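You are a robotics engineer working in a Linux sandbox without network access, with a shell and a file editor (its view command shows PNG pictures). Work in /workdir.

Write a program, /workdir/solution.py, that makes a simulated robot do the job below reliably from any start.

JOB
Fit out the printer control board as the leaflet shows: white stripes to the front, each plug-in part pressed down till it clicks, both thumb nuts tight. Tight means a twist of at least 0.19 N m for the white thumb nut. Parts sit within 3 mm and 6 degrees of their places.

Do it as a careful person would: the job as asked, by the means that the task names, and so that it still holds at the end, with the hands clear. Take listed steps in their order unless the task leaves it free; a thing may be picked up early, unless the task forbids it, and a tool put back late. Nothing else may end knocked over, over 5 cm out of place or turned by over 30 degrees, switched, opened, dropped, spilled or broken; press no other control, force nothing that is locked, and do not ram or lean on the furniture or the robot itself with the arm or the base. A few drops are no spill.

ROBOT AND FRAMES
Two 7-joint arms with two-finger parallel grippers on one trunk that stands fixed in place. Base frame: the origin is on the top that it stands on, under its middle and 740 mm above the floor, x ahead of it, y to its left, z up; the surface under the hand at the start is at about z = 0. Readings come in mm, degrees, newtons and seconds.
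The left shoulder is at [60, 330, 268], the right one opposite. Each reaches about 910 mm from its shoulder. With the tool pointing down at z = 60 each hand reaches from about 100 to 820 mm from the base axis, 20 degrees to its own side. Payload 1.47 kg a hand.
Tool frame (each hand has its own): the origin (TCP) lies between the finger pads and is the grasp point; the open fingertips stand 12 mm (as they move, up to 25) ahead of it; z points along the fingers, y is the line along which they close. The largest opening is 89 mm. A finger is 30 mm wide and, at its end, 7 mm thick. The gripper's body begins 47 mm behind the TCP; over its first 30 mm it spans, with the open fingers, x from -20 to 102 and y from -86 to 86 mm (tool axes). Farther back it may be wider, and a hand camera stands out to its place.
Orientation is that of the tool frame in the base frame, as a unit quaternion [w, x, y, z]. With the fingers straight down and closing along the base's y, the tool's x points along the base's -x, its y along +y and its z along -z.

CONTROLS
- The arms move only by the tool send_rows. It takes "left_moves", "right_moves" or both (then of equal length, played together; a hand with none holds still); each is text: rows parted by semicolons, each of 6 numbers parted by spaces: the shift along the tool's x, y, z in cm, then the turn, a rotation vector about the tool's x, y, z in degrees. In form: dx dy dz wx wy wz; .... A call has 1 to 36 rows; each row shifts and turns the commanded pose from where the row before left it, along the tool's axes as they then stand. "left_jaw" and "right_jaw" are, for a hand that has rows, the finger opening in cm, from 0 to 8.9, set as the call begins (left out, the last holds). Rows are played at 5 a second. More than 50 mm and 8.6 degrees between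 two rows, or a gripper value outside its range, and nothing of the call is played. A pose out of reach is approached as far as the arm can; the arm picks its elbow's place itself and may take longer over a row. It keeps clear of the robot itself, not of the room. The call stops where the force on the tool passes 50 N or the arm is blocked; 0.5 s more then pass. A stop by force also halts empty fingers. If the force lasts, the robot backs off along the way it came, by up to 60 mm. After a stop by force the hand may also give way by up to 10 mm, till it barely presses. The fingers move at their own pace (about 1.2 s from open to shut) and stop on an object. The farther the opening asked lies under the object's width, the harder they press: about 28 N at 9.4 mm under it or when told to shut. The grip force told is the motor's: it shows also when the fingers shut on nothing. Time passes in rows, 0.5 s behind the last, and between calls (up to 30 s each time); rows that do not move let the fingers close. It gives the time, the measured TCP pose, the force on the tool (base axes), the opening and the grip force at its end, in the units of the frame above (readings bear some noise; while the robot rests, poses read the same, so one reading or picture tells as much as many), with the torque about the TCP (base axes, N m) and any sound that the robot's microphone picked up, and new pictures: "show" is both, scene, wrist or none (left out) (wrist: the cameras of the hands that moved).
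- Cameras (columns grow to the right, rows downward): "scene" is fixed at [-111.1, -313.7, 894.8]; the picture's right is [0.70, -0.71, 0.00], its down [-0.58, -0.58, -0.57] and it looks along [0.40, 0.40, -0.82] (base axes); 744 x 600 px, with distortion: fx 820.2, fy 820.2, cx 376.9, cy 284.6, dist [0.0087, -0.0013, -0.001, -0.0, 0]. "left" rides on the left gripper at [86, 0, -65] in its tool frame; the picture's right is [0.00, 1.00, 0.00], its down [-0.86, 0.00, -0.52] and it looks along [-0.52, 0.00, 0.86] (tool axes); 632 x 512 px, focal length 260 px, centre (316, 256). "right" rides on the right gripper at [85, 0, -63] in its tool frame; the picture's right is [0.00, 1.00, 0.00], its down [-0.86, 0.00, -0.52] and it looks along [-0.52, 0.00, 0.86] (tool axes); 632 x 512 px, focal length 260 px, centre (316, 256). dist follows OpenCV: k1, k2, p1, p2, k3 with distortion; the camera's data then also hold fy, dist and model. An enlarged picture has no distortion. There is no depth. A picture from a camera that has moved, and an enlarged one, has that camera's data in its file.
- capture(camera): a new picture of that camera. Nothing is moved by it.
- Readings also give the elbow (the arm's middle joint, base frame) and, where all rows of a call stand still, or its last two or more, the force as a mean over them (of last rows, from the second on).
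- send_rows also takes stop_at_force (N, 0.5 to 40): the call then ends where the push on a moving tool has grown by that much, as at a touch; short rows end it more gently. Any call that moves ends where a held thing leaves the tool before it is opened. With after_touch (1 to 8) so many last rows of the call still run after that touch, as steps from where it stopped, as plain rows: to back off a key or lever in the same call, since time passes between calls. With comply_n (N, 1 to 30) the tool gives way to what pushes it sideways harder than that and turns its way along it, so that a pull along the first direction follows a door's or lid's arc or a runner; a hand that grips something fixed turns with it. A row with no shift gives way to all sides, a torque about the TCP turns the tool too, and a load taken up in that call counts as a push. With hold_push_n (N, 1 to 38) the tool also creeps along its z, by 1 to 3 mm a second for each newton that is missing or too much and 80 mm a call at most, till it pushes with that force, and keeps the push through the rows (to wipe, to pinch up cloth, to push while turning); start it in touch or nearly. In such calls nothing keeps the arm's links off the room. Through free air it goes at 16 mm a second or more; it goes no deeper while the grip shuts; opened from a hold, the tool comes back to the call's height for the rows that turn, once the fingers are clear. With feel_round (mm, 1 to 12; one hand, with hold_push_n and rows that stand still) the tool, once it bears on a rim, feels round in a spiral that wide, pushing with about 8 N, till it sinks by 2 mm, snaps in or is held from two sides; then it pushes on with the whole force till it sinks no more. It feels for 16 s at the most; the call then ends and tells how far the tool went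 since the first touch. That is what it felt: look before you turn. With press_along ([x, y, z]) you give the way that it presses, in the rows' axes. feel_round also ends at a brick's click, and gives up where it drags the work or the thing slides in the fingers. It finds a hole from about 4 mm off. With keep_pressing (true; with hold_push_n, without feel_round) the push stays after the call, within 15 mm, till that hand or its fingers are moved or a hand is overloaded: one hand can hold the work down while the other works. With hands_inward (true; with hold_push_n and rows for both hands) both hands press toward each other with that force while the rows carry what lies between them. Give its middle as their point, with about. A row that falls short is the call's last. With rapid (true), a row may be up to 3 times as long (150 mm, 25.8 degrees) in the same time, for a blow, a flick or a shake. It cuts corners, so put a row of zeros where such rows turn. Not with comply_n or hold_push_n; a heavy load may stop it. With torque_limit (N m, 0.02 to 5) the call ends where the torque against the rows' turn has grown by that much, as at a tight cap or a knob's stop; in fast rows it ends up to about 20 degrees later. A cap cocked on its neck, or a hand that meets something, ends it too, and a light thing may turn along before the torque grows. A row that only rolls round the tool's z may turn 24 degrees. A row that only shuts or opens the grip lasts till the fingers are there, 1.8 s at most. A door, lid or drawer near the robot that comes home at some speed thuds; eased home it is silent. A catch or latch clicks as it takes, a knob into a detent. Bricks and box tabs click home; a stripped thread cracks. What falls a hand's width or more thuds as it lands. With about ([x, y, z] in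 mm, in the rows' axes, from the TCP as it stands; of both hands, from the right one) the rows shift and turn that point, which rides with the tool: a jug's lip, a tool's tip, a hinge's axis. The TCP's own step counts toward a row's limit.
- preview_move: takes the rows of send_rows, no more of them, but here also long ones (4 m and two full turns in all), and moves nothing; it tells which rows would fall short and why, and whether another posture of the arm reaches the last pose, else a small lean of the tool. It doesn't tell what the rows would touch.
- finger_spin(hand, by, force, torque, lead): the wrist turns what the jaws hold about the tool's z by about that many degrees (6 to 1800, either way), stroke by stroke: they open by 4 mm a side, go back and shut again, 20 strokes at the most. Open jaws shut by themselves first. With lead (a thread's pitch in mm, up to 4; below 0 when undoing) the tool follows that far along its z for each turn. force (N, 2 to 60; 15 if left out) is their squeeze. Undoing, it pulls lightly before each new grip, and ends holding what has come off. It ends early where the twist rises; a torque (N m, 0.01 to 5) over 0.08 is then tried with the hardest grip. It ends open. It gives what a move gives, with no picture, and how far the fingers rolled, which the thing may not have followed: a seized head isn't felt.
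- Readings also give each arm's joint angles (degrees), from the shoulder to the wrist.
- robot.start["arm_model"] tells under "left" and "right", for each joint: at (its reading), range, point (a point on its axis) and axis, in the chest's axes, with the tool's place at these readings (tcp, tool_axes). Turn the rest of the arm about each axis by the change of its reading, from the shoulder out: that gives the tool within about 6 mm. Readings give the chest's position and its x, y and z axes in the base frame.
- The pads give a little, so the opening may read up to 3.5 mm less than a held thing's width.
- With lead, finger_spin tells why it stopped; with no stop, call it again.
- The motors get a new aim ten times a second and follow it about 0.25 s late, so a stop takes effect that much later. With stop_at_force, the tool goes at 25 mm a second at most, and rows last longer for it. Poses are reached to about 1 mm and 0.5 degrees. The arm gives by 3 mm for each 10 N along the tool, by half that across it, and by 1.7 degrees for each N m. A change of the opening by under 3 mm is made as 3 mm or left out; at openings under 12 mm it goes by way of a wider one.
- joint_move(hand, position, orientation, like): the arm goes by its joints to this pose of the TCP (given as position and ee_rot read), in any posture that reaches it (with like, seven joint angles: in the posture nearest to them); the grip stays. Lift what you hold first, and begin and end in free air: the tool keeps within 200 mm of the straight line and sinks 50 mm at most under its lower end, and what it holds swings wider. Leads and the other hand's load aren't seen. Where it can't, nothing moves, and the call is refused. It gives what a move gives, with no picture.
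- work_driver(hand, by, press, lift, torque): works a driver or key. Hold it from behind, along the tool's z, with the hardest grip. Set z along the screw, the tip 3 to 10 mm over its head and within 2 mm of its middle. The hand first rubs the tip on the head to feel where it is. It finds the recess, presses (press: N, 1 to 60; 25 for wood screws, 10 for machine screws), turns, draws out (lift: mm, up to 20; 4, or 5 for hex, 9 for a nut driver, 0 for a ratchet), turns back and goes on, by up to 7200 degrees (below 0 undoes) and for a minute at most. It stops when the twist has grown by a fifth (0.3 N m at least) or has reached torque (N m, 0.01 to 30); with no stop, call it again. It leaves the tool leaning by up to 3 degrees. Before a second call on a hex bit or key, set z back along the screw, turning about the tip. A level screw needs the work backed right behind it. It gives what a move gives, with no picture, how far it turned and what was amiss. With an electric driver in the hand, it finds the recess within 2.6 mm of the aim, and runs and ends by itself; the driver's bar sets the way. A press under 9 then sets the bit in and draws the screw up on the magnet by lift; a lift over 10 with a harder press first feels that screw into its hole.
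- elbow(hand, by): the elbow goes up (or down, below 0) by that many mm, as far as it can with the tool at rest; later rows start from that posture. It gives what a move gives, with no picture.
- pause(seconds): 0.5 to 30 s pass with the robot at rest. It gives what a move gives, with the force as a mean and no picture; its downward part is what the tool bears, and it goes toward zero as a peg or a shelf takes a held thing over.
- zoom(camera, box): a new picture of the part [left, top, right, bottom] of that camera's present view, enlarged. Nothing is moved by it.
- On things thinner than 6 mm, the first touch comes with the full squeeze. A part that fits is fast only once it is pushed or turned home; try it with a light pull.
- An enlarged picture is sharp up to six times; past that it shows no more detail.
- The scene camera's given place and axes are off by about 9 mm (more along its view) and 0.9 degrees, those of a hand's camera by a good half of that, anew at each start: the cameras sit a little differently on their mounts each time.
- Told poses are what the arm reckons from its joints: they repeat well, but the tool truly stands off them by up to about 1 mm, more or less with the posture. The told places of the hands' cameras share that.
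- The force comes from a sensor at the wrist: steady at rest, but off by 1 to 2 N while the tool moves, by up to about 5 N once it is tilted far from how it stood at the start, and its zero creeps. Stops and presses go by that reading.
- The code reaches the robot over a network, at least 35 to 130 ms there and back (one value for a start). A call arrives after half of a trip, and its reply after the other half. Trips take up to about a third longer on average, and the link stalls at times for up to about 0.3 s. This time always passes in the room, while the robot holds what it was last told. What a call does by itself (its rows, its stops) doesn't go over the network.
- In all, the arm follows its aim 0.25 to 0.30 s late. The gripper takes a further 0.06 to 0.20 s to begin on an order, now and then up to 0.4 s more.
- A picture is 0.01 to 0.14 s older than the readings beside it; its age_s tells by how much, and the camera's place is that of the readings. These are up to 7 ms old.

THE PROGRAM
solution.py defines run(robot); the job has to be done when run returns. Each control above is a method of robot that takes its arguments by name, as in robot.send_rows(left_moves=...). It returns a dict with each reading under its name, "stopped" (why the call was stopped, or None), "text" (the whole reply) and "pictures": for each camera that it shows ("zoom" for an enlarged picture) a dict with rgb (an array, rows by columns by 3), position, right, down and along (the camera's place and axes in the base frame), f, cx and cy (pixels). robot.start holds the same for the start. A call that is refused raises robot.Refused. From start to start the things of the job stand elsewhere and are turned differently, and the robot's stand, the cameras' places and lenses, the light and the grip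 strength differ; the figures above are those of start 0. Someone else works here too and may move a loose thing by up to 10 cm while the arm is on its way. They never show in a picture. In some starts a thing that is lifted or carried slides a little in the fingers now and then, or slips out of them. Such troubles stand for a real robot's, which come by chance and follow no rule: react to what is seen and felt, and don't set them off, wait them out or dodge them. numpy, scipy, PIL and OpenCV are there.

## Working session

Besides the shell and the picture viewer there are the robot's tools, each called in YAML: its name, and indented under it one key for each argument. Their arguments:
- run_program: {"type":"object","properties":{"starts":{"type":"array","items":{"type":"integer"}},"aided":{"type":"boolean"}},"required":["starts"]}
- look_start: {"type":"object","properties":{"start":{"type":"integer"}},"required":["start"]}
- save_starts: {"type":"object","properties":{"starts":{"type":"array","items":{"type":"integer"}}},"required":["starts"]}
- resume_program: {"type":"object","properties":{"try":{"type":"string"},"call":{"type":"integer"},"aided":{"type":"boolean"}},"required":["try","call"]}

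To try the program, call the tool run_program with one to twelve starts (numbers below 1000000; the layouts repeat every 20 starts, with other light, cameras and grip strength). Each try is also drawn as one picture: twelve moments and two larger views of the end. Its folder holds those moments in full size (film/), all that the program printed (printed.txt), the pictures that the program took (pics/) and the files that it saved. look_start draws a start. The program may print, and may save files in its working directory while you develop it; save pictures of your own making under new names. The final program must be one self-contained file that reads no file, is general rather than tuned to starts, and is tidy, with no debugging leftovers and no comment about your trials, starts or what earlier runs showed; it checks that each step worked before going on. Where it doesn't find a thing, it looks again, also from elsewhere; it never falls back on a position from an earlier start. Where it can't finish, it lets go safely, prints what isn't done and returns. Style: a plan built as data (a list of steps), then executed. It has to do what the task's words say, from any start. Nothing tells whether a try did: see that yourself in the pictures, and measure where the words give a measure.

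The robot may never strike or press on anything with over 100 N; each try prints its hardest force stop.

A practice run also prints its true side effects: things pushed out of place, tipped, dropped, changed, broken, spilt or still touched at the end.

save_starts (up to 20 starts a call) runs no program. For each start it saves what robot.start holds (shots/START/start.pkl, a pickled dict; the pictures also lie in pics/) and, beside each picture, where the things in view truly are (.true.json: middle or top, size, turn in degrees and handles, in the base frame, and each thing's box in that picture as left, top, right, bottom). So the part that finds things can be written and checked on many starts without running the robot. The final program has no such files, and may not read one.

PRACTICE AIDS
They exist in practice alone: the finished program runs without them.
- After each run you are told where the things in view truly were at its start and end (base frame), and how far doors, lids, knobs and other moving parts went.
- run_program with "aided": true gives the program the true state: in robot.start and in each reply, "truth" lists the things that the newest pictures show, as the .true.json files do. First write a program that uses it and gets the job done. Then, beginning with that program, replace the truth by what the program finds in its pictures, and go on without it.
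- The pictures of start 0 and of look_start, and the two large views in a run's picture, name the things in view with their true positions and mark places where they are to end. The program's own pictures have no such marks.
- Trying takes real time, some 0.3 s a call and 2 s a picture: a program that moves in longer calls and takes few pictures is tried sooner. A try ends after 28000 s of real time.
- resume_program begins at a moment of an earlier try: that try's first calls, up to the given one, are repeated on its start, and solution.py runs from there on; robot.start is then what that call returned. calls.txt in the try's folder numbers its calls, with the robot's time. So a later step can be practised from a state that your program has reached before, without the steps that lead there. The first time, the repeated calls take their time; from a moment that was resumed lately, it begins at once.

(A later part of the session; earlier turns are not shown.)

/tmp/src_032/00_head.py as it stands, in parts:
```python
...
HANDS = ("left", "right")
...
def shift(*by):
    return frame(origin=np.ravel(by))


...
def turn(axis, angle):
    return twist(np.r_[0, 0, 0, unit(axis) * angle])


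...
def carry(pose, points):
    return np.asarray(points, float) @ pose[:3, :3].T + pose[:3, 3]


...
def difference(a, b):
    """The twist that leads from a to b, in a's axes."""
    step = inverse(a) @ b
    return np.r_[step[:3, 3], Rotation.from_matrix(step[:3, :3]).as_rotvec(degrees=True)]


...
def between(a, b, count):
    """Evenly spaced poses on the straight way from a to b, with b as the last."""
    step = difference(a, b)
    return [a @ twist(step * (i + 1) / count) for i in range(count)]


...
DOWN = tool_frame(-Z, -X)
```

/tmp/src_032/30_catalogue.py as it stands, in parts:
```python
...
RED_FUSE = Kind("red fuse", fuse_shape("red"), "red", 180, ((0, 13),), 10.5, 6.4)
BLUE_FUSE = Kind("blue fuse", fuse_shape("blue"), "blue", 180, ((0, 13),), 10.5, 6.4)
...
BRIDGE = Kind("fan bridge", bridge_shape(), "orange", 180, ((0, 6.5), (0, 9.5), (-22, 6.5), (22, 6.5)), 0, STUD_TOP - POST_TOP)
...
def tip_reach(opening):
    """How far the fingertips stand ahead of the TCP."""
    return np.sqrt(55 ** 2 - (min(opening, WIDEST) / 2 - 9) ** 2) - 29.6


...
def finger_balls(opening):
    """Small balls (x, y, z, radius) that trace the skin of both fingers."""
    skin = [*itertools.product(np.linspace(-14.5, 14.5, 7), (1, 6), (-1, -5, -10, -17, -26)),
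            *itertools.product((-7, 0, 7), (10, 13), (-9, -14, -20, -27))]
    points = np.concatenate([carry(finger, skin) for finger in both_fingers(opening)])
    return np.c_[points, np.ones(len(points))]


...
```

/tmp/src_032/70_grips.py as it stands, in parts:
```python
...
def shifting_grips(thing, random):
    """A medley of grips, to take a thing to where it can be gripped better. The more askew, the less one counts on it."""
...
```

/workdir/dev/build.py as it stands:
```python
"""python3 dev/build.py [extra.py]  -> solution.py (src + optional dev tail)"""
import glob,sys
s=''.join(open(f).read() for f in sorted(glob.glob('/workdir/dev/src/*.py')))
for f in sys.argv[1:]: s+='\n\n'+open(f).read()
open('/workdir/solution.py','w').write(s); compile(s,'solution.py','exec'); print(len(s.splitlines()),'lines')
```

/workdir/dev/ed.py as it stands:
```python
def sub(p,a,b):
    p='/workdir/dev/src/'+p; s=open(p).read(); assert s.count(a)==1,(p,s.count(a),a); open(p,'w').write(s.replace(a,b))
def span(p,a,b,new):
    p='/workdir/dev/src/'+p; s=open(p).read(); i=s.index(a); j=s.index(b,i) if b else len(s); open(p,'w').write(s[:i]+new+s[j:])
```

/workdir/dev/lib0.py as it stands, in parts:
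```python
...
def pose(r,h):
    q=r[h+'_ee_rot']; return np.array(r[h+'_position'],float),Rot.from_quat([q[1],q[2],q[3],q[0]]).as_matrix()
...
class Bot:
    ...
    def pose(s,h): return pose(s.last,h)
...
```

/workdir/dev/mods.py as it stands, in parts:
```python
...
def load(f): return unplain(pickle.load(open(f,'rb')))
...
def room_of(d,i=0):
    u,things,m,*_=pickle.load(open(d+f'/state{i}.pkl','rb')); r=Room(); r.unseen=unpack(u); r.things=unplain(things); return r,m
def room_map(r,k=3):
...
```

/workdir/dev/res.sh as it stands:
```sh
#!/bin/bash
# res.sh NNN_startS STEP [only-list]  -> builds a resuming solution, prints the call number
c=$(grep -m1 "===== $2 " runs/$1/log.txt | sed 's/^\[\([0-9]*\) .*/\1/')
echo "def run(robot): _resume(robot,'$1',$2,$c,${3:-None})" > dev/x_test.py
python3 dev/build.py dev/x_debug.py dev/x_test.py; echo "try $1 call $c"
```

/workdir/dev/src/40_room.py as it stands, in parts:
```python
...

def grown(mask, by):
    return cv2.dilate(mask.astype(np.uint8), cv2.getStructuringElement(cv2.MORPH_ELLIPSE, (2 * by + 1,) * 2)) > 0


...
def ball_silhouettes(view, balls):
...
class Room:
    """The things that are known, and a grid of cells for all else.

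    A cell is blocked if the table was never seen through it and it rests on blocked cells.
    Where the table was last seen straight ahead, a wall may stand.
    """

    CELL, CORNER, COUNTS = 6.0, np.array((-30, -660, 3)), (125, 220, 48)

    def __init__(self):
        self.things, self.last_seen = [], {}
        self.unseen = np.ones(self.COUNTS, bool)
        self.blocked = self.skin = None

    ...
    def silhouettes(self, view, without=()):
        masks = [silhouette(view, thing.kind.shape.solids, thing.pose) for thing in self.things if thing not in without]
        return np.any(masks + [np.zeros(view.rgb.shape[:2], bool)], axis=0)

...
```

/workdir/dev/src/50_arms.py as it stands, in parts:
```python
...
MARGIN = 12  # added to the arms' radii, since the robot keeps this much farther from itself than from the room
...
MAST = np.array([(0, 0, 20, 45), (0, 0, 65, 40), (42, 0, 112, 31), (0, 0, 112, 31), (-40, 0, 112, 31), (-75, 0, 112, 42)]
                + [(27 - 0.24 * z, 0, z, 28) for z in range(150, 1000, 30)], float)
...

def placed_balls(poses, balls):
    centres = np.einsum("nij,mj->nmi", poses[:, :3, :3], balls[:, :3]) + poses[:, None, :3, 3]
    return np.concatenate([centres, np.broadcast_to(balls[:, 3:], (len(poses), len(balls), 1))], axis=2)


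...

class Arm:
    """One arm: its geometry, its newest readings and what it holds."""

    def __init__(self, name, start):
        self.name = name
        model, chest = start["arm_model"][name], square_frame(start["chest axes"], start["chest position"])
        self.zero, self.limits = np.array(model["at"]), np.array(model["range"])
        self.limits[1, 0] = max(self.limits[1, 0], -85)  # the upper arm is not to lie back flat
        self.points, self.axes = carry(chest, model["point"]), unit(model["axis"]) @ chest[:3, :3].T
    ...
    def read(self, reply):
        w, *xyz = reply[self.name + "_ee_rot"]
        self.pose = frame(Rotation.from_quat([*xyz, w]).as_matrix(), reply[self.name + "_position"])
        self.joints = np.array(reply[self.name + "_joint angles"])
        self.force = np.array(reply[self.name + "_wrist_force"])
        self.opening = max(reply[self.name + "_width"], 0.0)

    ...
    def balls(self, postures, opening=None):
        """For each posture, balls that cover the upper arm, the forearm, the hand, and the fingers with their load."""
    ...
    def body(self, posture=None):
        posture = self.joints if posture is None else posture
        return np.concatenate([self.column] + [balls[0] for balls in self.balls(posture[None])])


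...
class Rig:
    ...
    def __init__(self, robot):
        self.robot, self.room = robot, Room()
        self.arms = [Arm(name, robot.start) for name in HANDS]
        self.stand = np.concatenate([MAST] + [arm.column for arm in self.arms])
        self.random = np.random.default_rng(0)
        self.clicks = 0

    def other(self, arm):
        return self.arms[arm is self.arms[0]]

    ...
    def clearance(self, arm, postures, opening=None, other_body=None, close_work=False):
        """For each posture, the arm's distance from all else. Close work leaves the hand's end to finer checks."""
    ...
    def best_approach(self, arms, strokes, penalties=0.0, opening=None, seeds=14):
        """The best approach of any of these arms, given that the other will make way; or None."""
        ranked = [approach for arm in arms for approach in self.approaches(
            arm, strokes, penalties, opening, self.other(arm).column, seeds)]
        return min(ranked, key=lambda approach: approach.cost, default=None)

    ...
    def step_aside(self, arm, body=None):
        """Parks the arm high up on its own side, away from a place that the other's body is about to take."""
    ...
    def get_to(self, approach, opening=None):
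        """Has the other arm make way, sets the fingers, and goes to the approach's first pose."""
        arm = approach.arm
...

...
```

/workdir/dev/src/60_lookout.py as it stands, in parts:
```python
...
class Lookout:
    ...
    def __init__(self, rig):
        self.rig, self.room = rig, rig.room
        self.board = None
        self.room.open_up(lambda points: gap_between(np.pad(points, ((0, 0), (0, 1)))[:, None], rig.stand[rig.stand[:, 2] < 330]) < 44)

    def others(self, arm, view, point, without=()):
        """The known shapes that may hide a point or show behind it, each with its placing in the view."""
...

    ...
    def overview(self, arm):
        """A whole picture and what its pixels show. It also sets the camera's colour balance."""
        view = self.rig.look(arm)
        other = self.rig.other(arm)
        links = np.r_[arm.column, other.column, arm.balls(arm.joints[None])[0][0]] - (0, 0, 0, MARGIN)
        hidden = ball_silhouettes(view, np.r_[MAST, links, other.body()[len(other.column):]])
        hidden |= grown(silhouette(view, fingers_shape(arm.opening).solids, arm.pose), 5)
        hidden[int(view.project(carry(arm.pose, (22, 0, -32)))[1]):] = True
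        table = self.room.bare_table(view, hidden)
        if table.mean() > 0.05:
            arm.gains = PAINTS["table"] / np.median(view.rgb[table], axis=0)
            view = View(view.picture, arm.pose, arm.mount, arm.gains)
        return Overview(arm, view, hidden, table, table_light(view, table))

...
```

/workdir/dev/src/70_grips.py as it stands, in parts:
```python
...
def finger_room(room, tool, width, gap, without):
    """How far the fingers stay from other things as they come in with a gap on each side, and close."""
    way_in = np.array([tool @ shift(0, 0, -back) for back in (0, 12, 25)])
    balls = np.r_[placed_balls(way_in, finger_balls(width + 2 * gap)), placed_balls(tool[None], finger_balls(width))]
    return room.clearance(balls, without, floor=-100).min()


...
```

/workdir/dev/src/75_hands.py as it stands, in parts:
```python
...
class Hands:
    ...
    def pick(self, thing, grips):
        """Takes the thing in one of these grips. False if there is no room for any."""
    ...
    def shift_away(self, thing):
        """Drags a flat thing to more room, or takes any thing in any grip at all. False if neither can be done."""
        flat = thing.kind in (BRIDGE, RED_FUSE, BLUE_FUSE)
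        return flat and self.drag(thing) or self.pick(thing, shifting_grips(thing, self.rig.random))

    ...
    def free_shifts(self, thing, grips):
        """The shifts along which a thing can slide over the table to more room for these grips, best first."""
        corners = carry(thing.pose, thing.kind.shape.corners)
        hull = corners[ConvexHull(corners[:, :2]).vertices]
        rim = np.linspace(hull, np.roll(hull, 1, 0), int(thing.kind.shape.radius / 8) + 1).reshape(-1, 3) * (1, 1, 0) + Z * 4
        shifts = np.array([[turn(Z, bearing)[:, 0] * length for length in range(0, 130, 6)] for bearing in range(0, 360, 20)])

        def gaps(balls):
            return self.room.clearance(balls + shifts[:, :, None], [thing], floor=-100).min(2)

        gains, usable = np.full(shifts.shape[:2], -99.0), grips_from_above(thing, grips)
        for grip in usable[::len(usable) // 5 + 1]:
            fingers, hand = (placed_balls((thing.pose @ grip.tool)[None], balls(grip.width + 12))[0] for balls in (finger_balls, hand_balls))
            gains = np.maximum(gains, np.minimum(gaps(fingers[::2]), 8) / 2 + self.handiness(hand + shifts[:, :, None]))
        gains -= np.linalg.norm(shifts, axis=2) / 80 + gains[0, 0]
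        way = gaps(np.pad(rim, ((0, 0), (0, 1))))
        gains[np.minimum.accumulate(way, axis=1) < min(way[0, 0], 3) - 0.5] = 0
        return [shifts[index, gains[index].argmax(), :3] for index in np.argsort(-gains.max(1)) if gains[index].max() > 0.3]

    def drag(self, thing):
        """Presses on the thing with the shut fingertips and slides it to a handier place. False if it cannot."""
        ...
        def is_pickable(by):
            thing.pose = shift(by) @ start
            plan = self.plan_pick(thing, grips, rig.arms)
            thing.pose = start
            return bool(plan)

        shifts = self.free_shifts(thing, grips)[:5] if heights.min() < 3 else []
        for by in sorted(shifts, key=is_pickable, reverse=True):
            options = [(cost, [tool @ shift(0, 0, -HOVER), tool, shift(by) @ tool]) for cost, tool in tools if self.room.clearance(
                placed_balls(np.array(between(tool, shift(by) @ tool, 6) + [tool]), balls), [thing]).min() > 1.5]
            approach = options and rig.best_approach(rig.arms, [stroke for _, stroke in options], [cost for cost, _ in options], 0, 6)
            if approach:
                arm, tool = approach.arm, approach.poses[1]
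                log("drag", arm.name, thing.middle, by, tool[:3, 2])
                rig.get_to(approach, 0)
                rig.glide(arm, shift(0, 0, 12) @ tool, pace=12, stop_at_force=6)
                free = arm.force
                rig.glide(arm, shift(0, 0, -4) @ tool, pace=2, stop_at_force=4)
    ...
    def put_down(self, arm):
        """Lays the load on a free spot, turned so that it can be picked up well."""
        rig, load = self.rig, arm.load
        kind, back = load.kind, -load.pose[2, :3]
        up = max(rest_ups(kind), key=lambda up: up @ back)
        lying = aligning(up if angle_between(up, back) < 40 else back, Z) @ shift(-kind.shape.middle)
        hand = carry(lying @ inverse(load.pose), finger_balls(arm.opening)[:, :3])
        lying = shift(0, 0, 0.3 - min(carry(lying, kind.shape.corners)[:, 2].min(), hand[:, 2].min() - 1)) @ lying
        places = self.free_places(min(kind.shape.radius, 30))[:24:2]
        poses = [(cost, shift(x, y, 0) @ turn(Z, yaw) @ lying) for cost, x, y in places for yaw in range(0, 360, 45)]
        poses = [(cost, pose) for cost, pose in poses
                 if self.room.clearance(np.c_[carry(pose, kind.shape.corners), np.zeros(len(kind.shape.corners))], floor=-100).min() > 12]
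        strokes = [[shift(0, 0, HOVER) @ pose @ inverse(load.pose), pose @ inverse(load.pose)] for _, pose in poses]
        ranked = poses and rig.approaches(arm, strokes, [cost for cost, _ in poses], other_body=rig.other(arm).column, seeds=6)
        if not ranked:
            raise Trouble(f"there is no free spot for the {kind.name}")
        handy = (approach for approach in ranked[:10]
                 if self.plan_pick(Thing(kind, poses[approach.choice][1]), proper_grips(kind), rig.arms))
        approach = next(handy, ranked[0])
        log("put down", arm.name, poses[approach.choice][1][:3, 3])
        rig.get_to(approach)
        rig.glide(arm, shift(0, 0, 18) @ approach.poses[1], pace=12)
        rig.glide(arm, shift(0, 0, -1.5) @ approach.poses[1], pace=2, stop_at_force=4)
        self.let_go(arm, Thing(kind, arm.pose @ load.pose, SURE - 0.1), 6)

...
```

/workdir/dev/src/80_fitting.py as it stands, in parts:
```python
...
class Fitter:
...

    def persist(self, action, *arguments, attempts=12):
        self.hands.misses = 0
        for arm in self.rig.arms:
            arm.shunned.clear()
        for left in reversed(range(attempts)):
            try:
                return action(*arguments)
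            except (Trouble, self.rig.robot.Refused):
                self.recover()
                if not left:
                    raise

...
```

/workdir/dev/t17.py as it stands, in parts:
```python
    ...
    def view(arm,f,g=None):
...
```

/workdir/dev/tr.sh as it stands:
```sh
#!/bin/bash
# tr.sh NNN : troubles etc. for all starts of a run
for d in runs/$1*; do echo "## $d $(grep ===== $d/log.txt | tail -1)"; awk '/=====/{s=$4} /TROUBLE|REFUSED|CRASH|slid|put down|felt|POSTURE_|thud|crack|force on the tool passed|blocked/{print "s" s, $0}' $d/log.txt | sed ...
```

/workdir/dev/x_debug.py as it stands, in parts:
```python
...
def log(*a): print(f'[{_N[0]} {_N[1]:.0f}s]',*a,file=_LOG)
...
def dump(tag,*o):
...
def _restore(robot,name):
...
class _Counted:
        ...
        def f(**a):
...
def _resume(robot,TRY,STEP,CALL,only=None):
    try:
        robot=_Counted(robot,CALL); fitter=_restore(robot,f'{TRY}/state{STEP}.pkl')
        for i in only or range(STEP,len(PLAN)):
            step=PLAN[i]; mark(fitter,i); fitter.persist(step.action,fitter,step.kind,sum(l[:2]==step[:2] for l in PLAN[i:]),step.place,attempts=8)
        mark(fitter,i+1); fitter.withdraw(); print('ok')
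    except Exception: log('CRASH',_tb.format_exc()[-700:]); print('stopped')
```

```bash
cd /workdir && sed -n '/===== 0/,$p' runs/041_start24/log.txt | sed 's/np.float64//g; s/  */ /g' | cut -c1-130 | grep -v "plug holder" | head -90
```

```text
[110 116s] ===== 0 green driver cpu 44 real 163
[122 134s] rec 051 3 [151. 319.] -> green driver [152.4 320.7 7.3] up[ 0.98 -0. -0.2 ] q0.74
[125 144s] TROUBLE the green driver does not lie where and as it did
[135 159s] rec 052 3 [214. 229.] -> green driver [214.6 229.3 7.3] up[ 0.98 -0. -0.2 ] q0.74
[136 159s] rec 053 3 [125. 82.] -> wide terminal block [124.5 83.4 6.2] up[-0. 1. -0.] q0.97
[139 159s] rec 056 1 [233. 538.] -> red fuse [237.2 542.2 5.9] up[-0.33 0.94 0.11] q0.19
[140 159s] rec 057 1 [267. 480.] -> radio module [277.7 467.9 7.2] up[ 0. 0. -1.] q0.09
[146 174s] rec 058 2 [197. 412.] -> green driver [197.6 413.4 7.3] up[ 0.98 0. -0.2 ] q0.70
[147 174s] rec 059 3 [152. 321.] -> green driver [152.2 320.8 7.3] up[ 0.98 -0. -0.2 ] q0.74
[148 174s] rec 060 3 [215. 229.] -> green driver [216. 229.8 7.3] up[ 0.98 -0. -0.2 ] q0.67
[149 174s] rec 061 3 [124. 83.] -> wide terminal block [127. 83.6 6.2] up[-0. 1. -0.] q0.94
[155 187s] rec 062 3 [152. 321.] -> green driver [151.9 320.8 7.3] up[ 0.98 0. -0.2 ] q0.81
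[159 192s] rec 063 3 [152. 321.] -> green driver [151.7 320.3 7.3] up[ 0.98 0. -0.2 ] q0.79
[165 201s] rec 064 3 [152. 320.] -> green driver [151.6 320.6 7.3] up[ 0.98 0. -0.2 ] q0.82
[173 219s] rec 065 3 [152. 321.] -> green driver [152. 321.4 7.3] up[ 0.98 -0. -0.2 ] q0.77
[173 219s] pick right [ 22.08 -0. -5.63 0. -23.39 0. ] [20.3 19.8] 6
[175 224s] reply send_rows None | right hand out of reach, approached as far as the arm can: row 4 (row 4: the arm would meet the 
[175 224s] TROUBLE the fingers met something on their way to the green driver
[188 243s] rec 066 3 [152. 321.] -> green driver [152.5 321.1 7.3] up[ 0.98 0. -0.2 ] q0.79
[195 254s] rec 067 3 [153. 321.] -> green driver [152. 321.4 7.3] up[ 0.98 0. -0.2 ] q0.84
[202 274s] TROUBLE the green driver does not lie where and as it did
[208 282s] rec 068 3 [216. 230.] -> green driver [214.7 229. 7.3] up[ 0.98 -0. -0.2 ] q0.70
[209 282s] rec 069 3 [127. 84.] -> wide terminal block [124.9 82.7 6.2] up[-0. 1. -0.] q0.95
[213 282s] rec 073 1 [234. 538.] -> red fuse [236.4 539.7 3.6] up[0.04 0.97 0.23] q0.21
[219 299s] rec 074 3 [198. 413.] -> green driver [197.3 413.2 7.3] up[ 0.98 0. -0.2 ] q0.72
[220 299s] rec 075 3 [152. 321.] -> green driver [151.8 320.7 7.3] up[ 0.98 0. -0.2 ] q0.78
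[221 299s] rec 076 3 [215. 229.] -> green driver [215.5 229.6 7.3] up[ 0.98 -0. -0.2 ] q0.63
[221 299s] rec 077 1 [215. 229.] -> green driver [215.6 229.6 7.3] up[ 0.98 0. -0.2 ] q0.63
[222 299s] rec 078 3 [125. 83.] -> wide terminal block [126.3 83.5 6.2] up[0. 1. 0.] q0.96
[225 319s] TROUBLE the green driver does not lie where and as it did
[234 332s] rec 079 3 [216. 230.] -> green driver [214.2 229. 7.3] up[ 0.98 -0. -0.2 ] q0.69
[235 332s] rec 080 3 [126. 84.] -> wide terminal block [124.1 82.9 6.2] up[ 0. 1. -0.] q0.95
[239 332s] rec 084 1 [232. 538.] -> red fuse [234.8 538.8 2.6] up[0. 1. 0.] q0.22
[246 349s] rec 085 3 [197. 413.] -> green driver [197.8 412.4 7.3] up[ 0.98 0. -0.2 ] q0.77
[247 349s] rec 086 3 [152. 321.] -> green driver [152.1 320.1 7.3] up[ 0.98 0. -0.2 ] q0.78
[248 349s] rec 087 3 [214. 229.] -> green driver [215.7 229.3 7.3] up[ 0.98 -0. -0.2 ] q0.63
[248 349s] rec 088 1 [214. 229.] -> green driver [215.8 229.3 7.3] up[ 0.98 -0. -0.2 ] q0.65
[249 349s] rec 089 3 [124. 83.] -> wide terminal block [126.5 82.7 6.2] up[-0. 1. -0.] q0.95
[263 379s] rec 090 3 [152. 320.] -> green driver [152.5 320.3 7.3] up[ 0.98 0. -0.2 ] q0.81
[267 384s] rec 091 3 [152. 320.] -> green driver [152.3 321.2 7.3] up[ 0.98 0. -0.2 ] q0.78
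[273 392s] rec 092 3 [152. 321.] -> green driver [151.5 320.7 7.3] up[ 0.98 0. -0.2 ] q0.78
[280 410s] rec 093 3 [151. 321.] -> green driver [150.7 320.3 7.3] up[ 0.98 0. -0.2 ] q0.81
[280 410s] pick left [ 22.47 -5.31 -4.31 -7.14 -24.48 -9.51] [23. 8.2] 6
[282 415s] reply send_rows None | left hand out of reach, approached as far as the arm can: row 4 (row 4: the arm would meet the r
[282 415s] TROUBLE the fingers met something on their way to the green driver
[294 432s] rec 094 3 [151. 320.] -> green driver [151.8 321.4 7.3] up[ 0.98 0. -0.2 ] q0.79
[302 453s] TROUBLE the green driver does not lie where and as it did
[308 465s] POSTURE [ 128.1 74.5 -159.8 142.4 6.1 123.8 135. ] [ 78.97 95.72 -155.06 140.7 8.13 130.49 83.49]
[310 465s] rec 095 2 [216. 229.] -> green driver [214.9 229.3 7.3] up[ 0.98 -0. -0.2 ] q0.66
[311 465s] rec 096 3 [126. 83.] -> wide terminal block [125.6 83.4 6.2] up[-0. 1. 0.] q0.95
[315 465s] rec 100 1 [234. 539.] -> red fuse [237.1 542.6 6. ] up[-0.35 0.93 0.11] q0.20
[316 465s] rec 101 1 [-77. 219.] -> thumb nut [-89.6 210. 7.4] up[-0. -0. -1.] q0.10
[324 483s] rec 102 3 [198. 412.] -> green driver [197. 413.1 7.3] up[ 0.98 0. -0.2 ] q0.78
[325 483s] rec 103 3 [152. 321.] -> green driver [151.2 320.5 7.3] up[ 0.98 0. -0.2 ] q0.81
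[326 483s] rec 104 3 [215. 229.] -> green driver [215. 229.7 7.3] up[ 0.98 0. -0.2 ] q0.62
[326 483s] rec 105 1 [215. 229.] -> green driver [215. 229.7 7.3] up[ 0.98 -0. -0.2 ] q0.63
[327 483s] rec 106 3 [126. 83.] -> wide terminal block [126. 83.6 6.2] up[-0. 1. -0.] q0.96
[331 503s] TROUBLE the green driver does not lie where and as it did
[336 508s] rec 107 3 [197. 413.] -> green driver [196.7 413.6 7.3] up[ 0.98 0. -0.2 ] q0.77
[337 508s] rec 108 3 [151. 321.] -> green driver [150.9 322.3 7.3] up[ 0.98 0. -0.2 ] q0.75
[338 508s] rec 109 2 [215. 230.] -> green driver [214.8 231.3 7.3] up[ 0.98 -0. -0.2 ] q0.59
[338 508s] rec 110 1 [215. 230.] -> green driver [214.8 231.3 7.3] up[ 0.98 -0. -0.2 ] q0.61
[339 508s] rec 111 3 [126. 84.] -> wide terminal block [126.1 85.6 6.2] up[-0. 1. -0.] q0.93
[346 526s] rec 112 3 [197. 414.] -> green driver [197. 412.4 7.3] up[ 0.98 0. -0.2 ] q0.78
[353 536s] rec 113 3 [197. 412.] -> green driver [196.9 412. 7.3] up[ 0.98 -0. -0.2 ] q0.75
[357 540s] rec 114 3 [197. 412.] -> green driver [196.7 412.4 7.3] up[ 0.98 0. -0.2 ] q0.77
[362 547s] rec 115 3 [197. 412.] -> green driver [195.9 412.1 7.3] up[ 0.98 0. -0.2 ] q0.71
[367 553s] rec 116 3 [196. 412.] -> green driver [197. 412.7 7.3] up[ 0.98 -0. -0.2 ] q0.79
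[373 569s] rec 117 3 [197. 413.] -> green driver [197. 412.2 7.3] up[ 0.98 -0. -0.2 ] q0.79
[373 569s] pick left [ 24.91 -1.37 13.45 -158.35 4.12 81.78] [21.1 10.4] 6
[374 572s] reply send_rows None | left hand out of reach, approached as far as the arm can: row 2 (row 2: the arm would meet the r
[375 575s] reply send_rows None | left hand out of reach, approached as far as the arm can: row 6 (row 6: the arm would meet the r
[375 575s] TROUBLE the fingers met something on their way to the green driver
[384 587s] rec 118 3 [197. 412.] -> green driver [196.7 412.5 7.3] up[ 0.98 -0. -0.2 ] q0.82
[390 596s] rec 119 3 [197. 412.] -> green driver [196.9 412.2 7.3] up[ 0.98 0. -0.2 ] q0.70
[395 610s] rec 120 3 [197. 412.] -> green driver [197.2 412. 7.3] up[ 0.98 0. -0.2 ] q0.67
[395 610s] pick left [ 25.07 2.23 32.76 168.68 0. -62.83] [13.3 10.9] 6
[398 617s] closed 13.7 [-0.2 0.2 0.1] [ 0.48 -0.18 -0.07 0.09 -0.02 0.03]
[400 618s] twins [(0.91, 621), (0.68, 451)]
[400 618s] load 121 [ 0.57 0. -0.15 -0. -2.76 -0. ] [ 0.88 -0.92 -0.3 ] 0.91
[400 618s] put down left [ 345. -257.73 4.98]
[405 631s] reply send_rows stopped in row 10 (left hand): the force on the tool changed by as much as was asked; the commanded pos
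[415 645s] rec 122 3 [151. 322.] -> green driver [151.5 320.6 7.3] up[ 0.98 0. -0.2 ] q0.77
[419 651s] rec 123 3 [152. 321.] -> green driver [151.9 320.6 7.3] up[ 0.98 0. -0.2 ] q0.76
[424 669s] POSTURE [ 63.1 2.6 -50.5 125.7 -1.5 104.9 109.1] [ 74.03 3.36 -61.9 125.62 -1.05 104.96 108.47]
[428 672s] rec 124 3 [152. 321.] -> green driver [150.7 320.6 7.3] up[ 0.98 0. -0.2 ] q0.78
[428 672s] pick left [ 21.68 0. -5.28 0. -21.34 0. ] [20.3 18.8] 6
[430 677s] reply send_rows None | left hand out of reach, approached as far as the arm can: row 4 (row 4: the arm would meet the r
[430 677s] TROUBLE the fingers met something on their way to the green driver
[437 691s] rec 125 3 [151. 321.] -> green driver [151. 320.6 7.3] up[ 0.98 -0. -0.2 ] q0.80
```

```bash
cd /workdir && grep "out of reach" runs/041_start24/log.txt | cut -c1-330; cat dev/t16.py; grep -n "COLUMN\|column" dev/*.py | grep -v "^dev/t1[06]" | head -10
```

```text
[175 224s]     reply send_rows None | right hand out of reach, approached as far as the arm can: row 4 (row 4: the arm would meet the robot's body; short by 4.0 mm and 0.0 degrees)
[282 415s]     reply send_rows None | left hand out of reach, approached as far as the arm can: row 4 (row 4: the arm would meet the robot's body; short by 4.0 mm and 0.0 degrees)
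[374 572s]     reply send_rows None | left hand out of reach, approached as far as the arm can: row 2 (row 2: the arm would meet the robot's body; short by 19.0 mm and 0.0 degrees)
[375 575s]     reply send_rows None | left hand out of reach, approached as far as the arm can: row 6 (row 6: the arm would meet the robot's body; short by 4.0 mm and 0.0 degrees)
[430 677s]     reply send_rows None | left hand out of reach, approached as far as the arm can: row 4 (row 4: the arm would meet the robot's body; short by 4.0 mm and 0.0 degrees)
[439 696s]     reply send_rows None | left hand out of reach, approached as far as the arm can: row 4 (row 4: the arm would meet the robot's body; short by 4.0 mm and 0.0 degrees)
import sys; sys.path.insert(0,'/workdir/dev')
from mods import *
f=fitter_of('runs/'+sys.argv[1],int(sys.argv[2])); rig=f.rig; near=np.array([float(v) for v in sys.argv[3].split(',')])
t=min(f.room.things,key=lambda t:np.linalg.norm(t.middle[:2]-near)); print(th(t))
for name,G in (('proper',proper_grips(t.kind)),('shift',shifting_grips(t,rig.random))):
    G=grips_from_above(t,G); n=len(G); G=[g for g in G if finger_room(f.room,t.pose@g.tool,g.width,3,[t])>1.5]; print(name,n,len(G))
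    if not G: continue
    T=np.array([t.pose@g.tool for g in G])
    for arm in rig.arms:
        k=10; TT=np.repeat(T,k,0); q,fr=arm.solve(TT,rig.random.uniform((-160,-60,-70,60,-150,-40,-170),(160,40,70,170,150,110,170),(len(TT),7)),36,24); ok=fr>.04; q=q[ok]; TT=TT[ok]
        upper,fore,hand,ends=arm.balls(q,35); ob=rig.other(arm).column; tool=hand
        c=dict(hr=f.room.clearance(tool).min(1)+12,fr=f.room.clearance(fore).min(1),fm=gap_between(fore,MAST),tm=gap_between(tool,MAST),o=gap_between(np.concatenate([fore,tool],1),ob),um=gap_between(upper[:,2:],np.r_[MAST,ob]),tc=gap_between(tool,arm.column),tu=gap_between(tool,upper),hf=gap_between(hand[:,:-2],fore[:,3:])+5,slack=np.minimum(q-arm.limits[:,0],arm.limits[:,1]-q).min(1)+2)
        m=np.min(list(c.values()),0); print(arm.name,len(q),'pass',{k:int((v>10).sum()) for k,v in c.items()})
        for i in np.argsort(-m)[:3]: print('  ',q[i].round(),TT[i][:3,2],' '.join(f'{k}{v[i]:.0f}' for k,v in c.items() if v[i]<30))
dev/mods.py:94:          [[round(float(a.cost),1) for a in rig.approaches(arm,[[tool@shift(0,0,-60),tool]],0,g.width+12,rig.other(arm).column)] for arm in rig.arms])
dev/t11.py:12:        print(arm.name,v[1],v[3],{k:round(float(x[0])) for k,x in dict(fm=gap_between(fore,MAST),tm=gap_between(tool,MAST),fo=gap_between(fore,ob),to=gap_between(tool,ob),toc=gap_between(tool,o.column),um=gap_between(upper[:,3:],np.r_[MAST,ob]),tc=gap_between(tool,arm.column),fc=gap_between(fore,arm.column),tu=gap_between(tool,upper),wu=gap_between(fore[:,:2],upper[:,:3]),hf=gap_between(hand[:,:-2],fore[:,3:])+15).items()})
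dev/t12.py:7:            t1=time.time(); p=f.hands.plan_pick(t,g,[arm]); print('  ',len(g),arm.name,round(time.time()-t1,1),p and (round(p.approach.cost,1),np.round(p.grip[1:]),p.gap,(t.pose@p.grip.tool)[:3,2],p.approach.posture.round(),f.rig.clearance(arm,p.approach.posture[None],p.grip.width+12,f.rig.other(arm).column).round()))
dev/t13.py:7:    for a in rig.approaches(L,[[shift(x,y,400)@turn(Z,yaw)@DOWN] for yaw in (0,120,240)],other_body=R.column)[:1]: print(x,y,round(a.cost,1),a.posture.round(),gap_between(L.body(a.posture)[7:,None],body).round()[:12])
dev/t15.py:8:    m=ball_silhouettes(v,np.concatenate([sub.column]+[b[0] for b in sub.balls(q[None])[:2]]+[sub.balls(q[None])[2][0]+(0,0,0,MARGIN+3)]+[MAST])-(0,0,0,MARGIN+3)); cs,_=cv2.findContours(m.astype('u1'),cv2.RETR_LIST,cv2.CHAIN_APPROX_NONE); cv2.drawContours(im,cs,-1,(255,0,0),1)
dev/t4.py:14:    A={a.choice:a for a in rig.approaches(giver,[[p@hold,p@hold@shift(0,0,-45)] for p in parts],other_body=taker.column,seeds=6)}
dev/t4.py:15:    B=[{a.choice:a for a in rig.approaches(taker,[[p@h.tool@shift(0,0,-45),p@h.tool] for p in parts],0,28,giver.column,seeds=6)} for h in head_grips(GREEN_DRIVER)]
```

```bash
cd /workdir && python3 dev/show.py 041_start24 65 93 117 124
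```

```text
(no output)
```

View /workdir/runs/041_start24/film/00_0s.png

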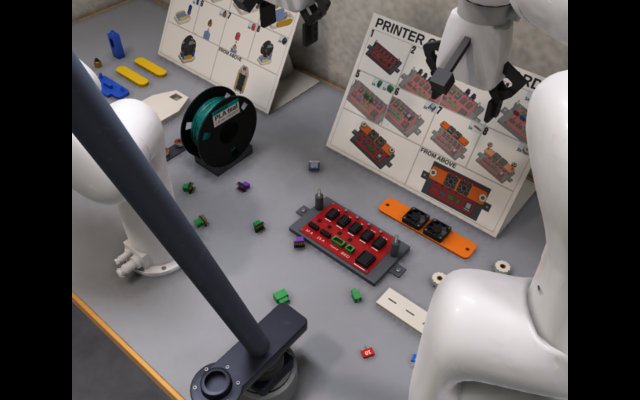

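```bash
cd /workdir && cat > dev/x_test.py <<'E'
def run(robot):
    robot=_Counted(robot,110); f=_restore(robot,'041_start24/state0.pkl'); rig=f.rig; out=[]
    C=np.array([60,330,0.])
    for arm in rig.arms[::-1]:
      for bearing in (-10,-55):
        d=carry(turn(Z,bearing),X)
        for lean in (0,25,50):
          for roll in (0,90,180,270):
            R=turn(Z,bearing)@turn(Y,lean)@turn(Z,roll)@DOWN
            def at(r,o,z=4):
                low=carry(R,finger_balls(o)[:,:3]); tip=carry(R,(0,0,tip_reach(o)))
                return shift(*(C+d*r-tip)[:2],z-low[:,2].min())@R
            ap=rig.best_approach([arm],[[shift(0,0,90)@at(190,33)]],opening=33)
            if not ap: log('skip',arm.name,bearing,lean,roll); continue
            try: rig.get_to(ap,33)
            except Trouble: continue
            for o,z in ((33,4),(33,50)):
                poses=[at(190,o,z),at(166,o,z)]+[at(r,o,z) for r in range(163,62,-3)][:34]
                rows=[difference(a,b)/(10,10,10,1,1,1) for a,b in zip([arm.aim,*poses],poses)]
                t=robot.r.preview_move(**{arm.name+'_moves':"; ".join(" ".join(f"{v:.4f}" for v in row) for row in rows)})['text']
                m=re.search(r'row (\d+): ([^;]*);',t); k=int(m.group(1))-1 if m else 36
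                p=poses[max(k-1,0)]; rad=lambda b:(np.linalg.norm((b[:,:3]-C)[:,:2],axis=1)-b[:,3])
                fb,hb=(placed_balls(p[None],b(o))[0] for b in (finger_balls,hand_balls)); i=rad(hb).argmin()
                log(arm.name,bearing,lean,roll,z,'k',k,'finger',rad(fb).min().round(),'hand',rad(hb)[i].round(),'z',hb[i,2].round(),i,m and m.group(2)[-22:]); out.append((arm.name,p,o,k,arm.joints,t[:300]))
      rig.step_aside(arm)
    _pk.dump(out,open('probe.pkl','wb')); log(out[0][-1])
E
python3 dev/build.py dev/x_debug.py dev/x_test.py
```

```text
2271 lines
```

resume_program:
  try: "041_start24"
  call: 110

```text
start 24: the program ran to its end; ended at 338 s after 195 calls; force stops 0; side effects: none; picture: runs/042_start24/film.png
truly, at the start (base frame, mm): orange fan bridge middle [427.0, -14.0, 8.0], turned -89.0 degrees; green motor driver middle [215.0, 229.0, 7.0], turned 81.0 degrees; green motor driver middle [151.0, 320.0, 7.0], turned 166.0 degrees; green motor driver middle [197.0, 412.0, 7.0], turned 125.0 degrees; purple motor driver middle [235.0, 142.0, 8.0], turned 48.0 degrees; purple motor driver middle [273.0, 332.0, 7.0], turned 3.0 degrees; blue radio module middle [417.0, 263.0, 7.0], turned 129.0 degrees; red fuse middle [140.0, -88.0, 3.0], turned -29.0 degrees; blue fuse middle [177.0, -159.0, 3.0], turned 103.0 degrees; wide terminal block middle [125.0, 82.0, 6.0], turned 162.0 degrees; narrow terminal block middle [212.0, -10.0, 6.0], turned 60.0 degrees; white thumb nut middle [330.0, -103.0, 8.0], turned 10.0 degrees; white thumb nut middle [426.0, -174.0, 8.0], turned -86.0 degrees; leaflet middle [584.0, 80.0, 133.0], turned -90.0 degrees; teal filament spool middle [315.0, 435.0, 84.0], turned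 0.0 degrees; white plug holder middle [240.0, -120.0, 5.0], turned -90.0 degrees
truly, at the end (base frame, mm): orange fan bridge middle [427.0, -14.0, 8.0], turned -89.0 degrees; green motor driver middle [215.0, 229.0, 7.0], turned 81.0 degrees; green motor driver middle [151.0, 320.0, 7.0], turned 166.0 degrees; green motor driver middle [197.0, 412.0, 7.0], turned 125.0 degrees; purple motor driver middle [235.0, 142.0, 8.0], turned 48.0 degrees; purple motor driver middle [273.0, 332.0, 7.0], turned 3.0 degrees; blue radio module middle [417.0, 263.0, 7.0], turned 129.0 degrees; red fuse middle [140.0, -88.0, 3.0], turned -29.0 degrees; blue fuse middle [177.0, -159.0, 3.0], turned 103.0 degrees; wide terminal block middle [125.0, 82.0, 6.0], turned 162.0 degrees; narrow terminal block middle [212.0, -10.0, 6.0], turned 60.0 degrees; white thumb nut middle [330.0, -103.0, 8.0], turned 10.0 degrees; white thumb nut middle [426.0, -174.0, 8.0], turned -86.0 degrees; teal filament spool middle [315.0, 435.0, 84.0], turned 0.0 degrees; small white gear middle [281.0, -500.0, 67.0], turned 0.0 degrees; black thumb nut middle [240.0, -438.0, 64.0], turned -90.0 degrees
```

```bash
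cd /workdir && grep -v "skip" runs/042_start24/log.txt | sed 's/^\[[^]]*\] //' | cut -c1-300 | head -70; grep -c skip runs/042_start24/log.txt
```

```text
right -10 0 90 4 k 6 finger 123.0 hand 91.0 z 96.0 2 uld meet the other arm
right -10 0 90 50 k 11 finger 108.0 hand 76.0 z 142.0 2  meet the robot's body
right -10 0 180 4 k 15 finger 113.0 hand 55.0 z 125.0 13 uld meet the other arm
right -10 0 180 50 k 14 finger 116.0 hand 58.0 z 171.0 13 uld meet the other arm
right -10 25 0 4 k 16 finger 112.0 hand 57.0 z 139.0 14  meet the robot's body
right -10 25 0 50 k 36 finger 53.0 hand -3.0 z 185.0 14 None
right -10 25 90 4 k 22 finger 82.0 hand 75.0 z 88.0 1  meet the robot's body
right -10 25 90 50 k 36 finger 40.0 hand 33.0 z 134.0 1 None
right -10 25 180 4 k 29 finger 73.0 hand 69.0 z 139.0 13  meet the robot's body
right -10 25 180 50 k 36 finger 53.0 hand 48.0 z 185.0 13 None
right -10 50 0 4 k 30 finger 75.0 hand 73.0 z 149.0 14  meet the robot's body
right -10 50 0 50 k 36 finger 57.0 hand 55.0 z 195.0 14 None
right -10 50 90 4 k 25 finger 82.0 hand 95.0 z 68.0 0  meet the robot's body
right -10 50 90 50 k 36 finger 49.0 hand 62.0 z 114.0 0 None
right -10 50 180 4 k 30 finger 75.0 hand 100.0 z 41.0 0  meet the robot's body
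right -10 50 180 50 k 36 finger 57.0 hand 83.0 z 87.0 0 None
right -55 0 90 4 k 4 finger 130.0 hand 97.0 z 96.0 2 uld meet the other arm
right -55 0 90 50 k 4 finger 130.0 hand 97.0 z 142.0 2 uld meet the other arm
right -55 0 180 4 k 4 finger 146.0 hand 88.0 z 125.0 13 uld meet the other arm
right -55 0 180 50 k 4 finger 146.0 hand 88.0 z 171.0 13 uld meet the other arm
right -55 0 270 4 k 10 finger 112.0 hand 79.0 z 96.0 7  meet the robot's body
right -55 0 270 50 k 11 finger 108.0 hand 76.0 z 142.0 7 uld meet the other arm
right -55 25 0 4 k 19 finger 103.0 hand 48.0 z 139.0 14  meet the robot's body
right -55 25 0 50 k 36 finger 53.0 hand -3.0 z 185.0 14 None
right -55 25 90 4 k 24 finger 76.0 hand 69.0 z 88.0 1  meet the robot's body
right -55 25 90 50 k 36 finger 40.0 hand 33.0 z 134.0 1 None
right -55 25 180 4 k 31 finger 68.0 hand 63.0 z 139.0 13  meet the robot's body
right -55 25 180 50 k 36 finger 53.0 hand 48.0 z 185.0 13 None
right -55 25 270 4 k 25 finger 73.0 hand 66.0 z 88.0 6  meet the robot's body
right -55 25 270 50 k 36 finger 40.0 hand 33.0 z 134.0 6 None
right -55 50 0 4 k 32 finger 69.0 hand 67.0 z 149.0 14  meet the robot's body
right -55 50 0 50 k 36 finger 57.0 hand 55.0 z 195.0 14 None
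right -55 50 90 4 k 27 finger 76.0 hand 89.0 z 68.0 0  meet the robot's body
right -55 50 90 50 k 36 finger 49.0 hand 62.0 z 114.0 0 None
right -55 50 180 4 k 32 finger 69.0 hand 94.0 z 41.0 0  meet the robot's body
right -55 50 180 50 k 36 finger 57.0 hand 83.0 z 87.0 0 None
right -55 50 270 4 k 27 finger 76.0 hand 89.0 z 68.0 5  meet the robot's body
right -55 50 270 50 k 36 finger 49.0 hand 62.0 z 114.0 5 None
left -10 0 90 4 k 7 finger 120.0 hand 88.0 z 96.0 2  meet the robot's body
left -10 0 90 50 k 11 finger 108.0 hand 76.0 z 142.0 2  meet the robot's body
left -10 25 0 4 k 16 finger 112.0 hand 57.0 z 139.0 14  meet the robot's body
left -10 25 0 50 k 36 finger 53.0 hand -3.0 z 185.0 14 None
left -10 25 90 4 k 22 finger 82.0 hand 75.0 z 88.0 1  meet the robot's body
left -10 25 90 50 k 36 finger 40.0 hand 33.0 z 134.0 1 None
left -10 25 180 4 k 29 finger 73.0 hand 69.0 z 139.0 13  meet the robot's body
left -10 25 180 50 k 36 finger 53.0 hand 48.0 z 185.0 13 None
left -10 50 90 4 k 25 finger 82.0 hand 95.0 z 68.0 0  meet the robot's body
left -10 50 90 50 k 36 finger 49.0 hand 62.0 z 114.0 0 None
left -10 50 180 4 k 30 finger 75.0 hand 100.0 z 41.0 0  meet the robot's body
left -10 50 180 50 k 36 finger 57.0 hand 83.0 z 87.0 0 None
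left -55 25 0 4 k 19 finger 103.0 hand 48.0 z 139.0 14  meet the robot's body
left -55 25 0 50 k 18 finger 106.0 hand 51.0 z 185.0 14  meet the robot's body
left -55 25 90 4 k 24 finger 76.0 hand 69.0 z 88.0 1  meet the robot's body
left -55 25 90 50 k 36 finger 40.0 hand 33.0 z 134.0 1 None
left -55 25 180 4 k 31 finger 68.0 hand 63.0 z 139.0 13  meet the robot's body
left -55 25 180 50 k 36 finger 53.0 hand 48.0 z 185.0 13 None
left -55 25 270 4 k 24 finger 76.0 hand 69.0 z 88.0 6  meet the robot's body
left -55 25 270 50 k 36 finger 40.0 hand 33.0 z 134.0 6 None
left -55 50 90 4 k 28 finger 73.0 hand 86.0 z 68.0 0  meet the robot's body
left -55 50 90 50 k 36 finger 49.0 hand 62.0 z 114.0 0 None
left -55 50 180 4 k 32 finger 69.0 hand 94.0 z 41.0 0  meet the robot's body
left -55 50 180 50 k 36 finger 57.0 hand 83.0 z 87.0 0 None
left -55 50 270 4 k 28 finger 73.0 hand 86.0 z 68.0 5  meet the robot's body
left -55 50 270 50 k 36 finger 49.0 hand 62.0 z 114.0 5 None
right hand would fall short: row 7, 8, 9, 10, 11, 12, 13, 14, 15, 16, 17, 18, 19, 20, 21, 22, 23, 24, 25, 26, 27, 28, 29, 30, 31, 32, 33, 34, 35, 36 (row 7: the arm would meet the other arm; short by 5.0 mm and 0.0 degrees; no clear posture reaches the last pose from here)
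16
```

```bash
cd /workdir && python3 - <<'E'
import pickle
o=pickle.load(open('runs/042_start24/probe.pkl','rb'))
print([x[5] for x in o if x[3]==36][:2])
exec(open('dev/ed.py').read())
sub('40_room.py','''    def __init__(self):
        self.things, self.last_seen = [], {}''','''    def __init__(self, barred):
        self.barred, self.things, self.last_seen = barred, [], {}''')
sub('40_room.py','''    Where the table was last seen straight ahead, a wall may stand.
''','''    Where the table was last seen straight ahead, a wall may stand. The barred balls are where the robot lets no finger go.
''')
s=open('dev/src/40_room.py').read()
s+='''
    def finger_clearance(self, balls, without):
        return min(self.clearance(balls, without, floor=-100).min(), gap_between(balls.reshape(-1, 1, 4), self.barred).min())
'''
open('dev/src/40_room.py','w').write(s)
sub('50_arms.py','''        self.robot, self.room = robot, Room()
        self.arms = [Arm(name, robot.start) for name in HANDS]
        self.stand = np.concatenate([MAST] + [arm.column for arm in self.arms])
''','''        self.robot, self.arms = robot, [Arm(name, robot.start) for name in HANDS]
        columns = np.concatenate([arm.column for arm in self.arms])
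        self.stand, self.room = np.r_[MAST, columns], Room(np.r_[MAST + (0, 0, 0, 8), columns - (0, 0, 0, 9)])
''')
sub('70_grips.py','return room.clearance(balls, without, floor=-100).min()','return room.finger_clearance(balls, without)')
sub('75_hands.py','''if self.room.clearance(
                placed_balls(np.array(between(tool, shift(by) @ tool, 6) + [tool]), balls), [thing]).min() > 1.5]''','''if self.room.finger_clearance(
                placed_balls(np.array(between(tool, shift(by) @ tool, 6) + [tool]), balls), [thing]) > 1.5]''')
sub('75_hands.py','''        """Drags a flat thing to more room, or takes any thing in any grip at all. False if neither can be done."""
        flat = thing.kind in (BRIDGE, RED_FUSE, BLUE_FUSE)
        return flat and self.drag(thing) or self.pick(thing, shifting_grips(thing, self.rig.random))''','''        """Takes the thing in any grip at all, or drags it to more room, which suits flat ones. False if neither can be done."""
        ways = [lambda: self.pick(thing, shifting_grips(thing, self.rig.random)), lambda: self.drag(thing)]
        return any(way() for way in (reversed(ways) if thing.kind in (BRIDGE, RED_FUSE, BLUE_FUSE) else ways))''')
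span('60_lookout.py','        links = np.r_[arm.column','        hidden |= grown','''        links = np.r_[arm.column, other.column, arm.balls(arm.joints[None])[0][0]] - (0, 0, 0, MARGIN)
        links = np.r_[MAST, links, other.body()[len(other.column):]]
        behind = [thing for thing in self.room.things
                  if thing.fixed or gap_between(as_balls(np.linspace(view.pose[:3, 3], thing.middle, 20)), links) < 0]
        hidden = ball_silhouettes(view, links) & ~self.room.silhouettes(view, behind)
''')
sub('60_lookout.py','gap_between(np.pad(points, ((0, 0), (0, 1)))[:, None], rig.stand','gap_between(as_balls(points)[:, None], rig.stand')
sub('75_hands.py','gaps(np.pad(rim, ((0, 0), (0, 1))))','gaps(as_balls(rim))')
sub('75_hands.py','np.c_[carry(pose, kind.shape.corners), np.zeros(len(kind.shape.corners))]','as_balls(carry(pose, kind.shape.corners))')
span('50_arms.py','def placed_balls','class Arm','')
sub('40_room.py','def grown(mask','''def as_balls(points):
    return np.c_[points, np.zeros(len(points))]


def placed_balls(poses, balls):
    centres = np.einsum("nij,mj->nmi", poses[:, :3, :3], balls[:, :3]) + poses[:, None, :3, 3]
    return np.concatenate([centres, np.broadcast_to(balls[:, 3:], (len(poses), len(balls), 1))], axis=2)


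def gap_between(balls, others):
    """For each set of balls (x, y, z, radius), its least distance from the others."""
    gaps = [np.linalg.norm(ball[..., None, :3] - others[..., :3], axis=-1) - ball[..., 3:] - others[..., 3]
            for ball in np.moveaxis(balls, -2, 0)]
    return functools.reduce(np.minimum, gaps).min(-1)


def grown(mask''')
sub('80_fitting.py','attempts=12','attempts=20')
E
sed -i 's/r=Room();/r=Room(np.array([[0,0,-999,1.]]));/' dev/mods.py; sed -i 's/attempts=8/attempts=12/' dev/x_debug.py
python3 dev/t16.py 041_start24 0 151,320; python3 dev/t16.py 041_start24 0 197,412
```

```text
['every row is in reach', 'every row is in reach']
green driver [151.1 319.4   7.3] up[ 0.98  0.   -0.2 ] q0.76
proper 6 6
left 0 pass {'hr': 0, 'fr': 0, 'fm': 0, 'tm': 0, 'o': 0, 'um': 0, 'tc': 0, 'tu': 0, 'hf': 0, 'slack': 0}
right 23 pass {'hr': 23, 'fr': 23, 'fm': 23, 'tm': 23, 'o': 0, 'um': 20, 'tc': 23, 'tu': 23, 'hf': 23, 'slack': 23}
   [ 94.  51. -14.  74.  -1.  57.  99.] [ 0.19 -0.05 -0.98] o-66
   [ 88.  51.  -6.  74.  -8.  57. 103.] [ 0.19 -0.05 -0.98] o-66
   [ 93.  51. -13.  74.  -2.  57. 100.] [ 0.19 -0.05 -0.98] o-66
shift 586 98
left 104 pass {'hr': 60, 'fr': 53, 'fm': 103, 'tm': 104, 'o': 104, 'um': 96, 'tc': 58, 'tu': 81, 'hf': 99, 'slack': 71}
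   [ -42.   48.   63.  147.  140.  -60. -131.] [-0.58  0.14 -0.8 ] hr20 fr29 tc18
   [ 24. -11. -15. 169.  -5.  58.   1.] [-0.58  0.14 -0.8 ] hr20 fr27 tc18 slack14
   [  8. -10.   3. 169.  -1.  58.  -2.] [-0.58  0.14 -0.8 ] hr20 tc18 slack14
right 275 pass {'hr': 259, 'fr': 275, 'fm': 270, 'tm': 275, 'o': 23, 'um': 272, 'tc': 275, 'tu': 275, 'hf': 275, 'slack': 272}
   [61. 55. 14. 73. 29. 61. 66.] [-0.58  0.14 -0.8 ] hr20 o18
   [71. 55. -2. 72. 43. 66. 61.] [-0.58  0.14 -0.8 ] hr20 o18
   [72. 55. -5. 72. 45. 67. 60.] [-0.58  0.14 -0.8 ] hr20 o18
green driver [196.8 411.5   7.3] up[ 0.98 -0.   -0.2 ] q0.67
proper 6 0
shift 586 0
```

```bash
cd /workdir && bash dev/res.sh 041_start24 0 "[0,1,2,3,4]"
```

```text
2256 lines
try 041_start24 call 110
```

resume_program:
  try: "041_start24"
  call: 110

```text
start 24: the program ran to its end; ended at 698 s after 366 calls; force stops 0; side effects: none; picture: runs/043_start24/film.png
truly, at the start (base frame, mm): orange fan bridge middle [427.0, -14.0, 8.0], turned -89.0 degrees; green motor driver middle [215.0, 229.0, 7.0], turned 81.0 degrees; green motor driver middle [151.0, 320.0, 7.0], turned 166.0 degrees; green motor driver middle [197.0, 412.0, 7.0], turned 125.0 degrees; purple motor driver middle [235.0, 142.0, 8.0], turned 48.0 degrees; purple motor driver middle [273.0, 332.0, 7.0], turned 3.0 degrees; blue radio module middle [417.0, 263.0, 7.0], turned 129.0 degrees; red fuse middle [140.0, -88.0, 3.0], turned -29.0 degrees; blue fuse middle [177.0, -159.0, 3.0], turned 103.0 degrees; wide terminal block middle [125.0, 82.0, 6.0], turned 162.0 degrees; narrow terminal block middle [212.0, -10.0, 6.0], turned 60.0 degrees; white thumb nut middle [330.0, -103.0, 8.0], turned 10.0 degrees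; white thumb nut middle [426.0, -174.0, 8.0], turned -86.0 degrees; leaflet middle [584.0, 80.0, 133.0], turned -90.0 degrees; teal filament spool middle [315.0, 435.0, 84.0], turned 0.0 degrees; white plug holder middle [240.0, -120.0, 5.0], turned -90.0 degrees
truly, at the end (base frame, mm): orange fan bridge middle [427.0, -14.0, 8.0], turned -89.0 degrees; green motor driver middle [325.0, 136.0, 27.0], turned -90.0 degrees; green motor driver middle [325.0, 108.0, 27.0], turned -90.0 degrees; green motor driver middle [325.0, 80.0, 27.0], turned -90.0 degrees; purple motor driver middle [325.0, 52.0, 27.0], turned -90.0 degrees; purple motor driver middle [325.0, 24.0, 27.0], turned -90.0 degrees; blue radio module middle [417.0, 263.0, 7.0], turned 129.0 degrees; red fuse middle [140.0, -88.0, 3.0], turned -29.0 degrees; blue fuse middle [177.0, -159.0, 3.0], turned 103.0 degrees; wide terminal block middle [125.0, 82.0, 6.0], turned 162.0 degrees; narrow terminal block middle [212.0, -10.0, 6.0], turned 60.0 degrees; white thumb nut middle [330.0, -103.0, 8.0], turned 10.0 degrees; white thumb nut middle [426.0, -174.0, 8.0], turned -86.0 degrees; teal filament spool middle [315.0, 435.0, 84.0], turned 0.0 degrees; small white gear middle [281.0, -500.0, 67.0], turned 0.0 degrees; black thumb nut middle [240.0, -438.0, 64.0], turned -90.0 degrees
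ok
```

```bash
cd /workdir && bash dev/tr.sh 043 120 | grep -v "slid?"; python3 dev/build.py dev/x_debug.py
```

```text
## runs/043_start24 [475 696s] ===== 5 red fuse cpu 110 real 448
s0 [131 159s] put down right [352.76 -242.24 9.81]
s0 [178 237s] felt [-0.6 0.25 1.66 0.22 -0.65 0.08] [-0.8 -0.2 0.6]
s1 [207 282s] put down left [420. 183.22 5.28]
s1 [255 360s] TROUBLE the green driver has slid in the fingers
s2 [283 396s] TROUBLE the green driver does not lie where and as it did
s3 [378 541s] TROUBLE the purple driver has slid in the fingers
s4 [421 619s] put down right [262.24 267.24 9.81]
2253 lines
```

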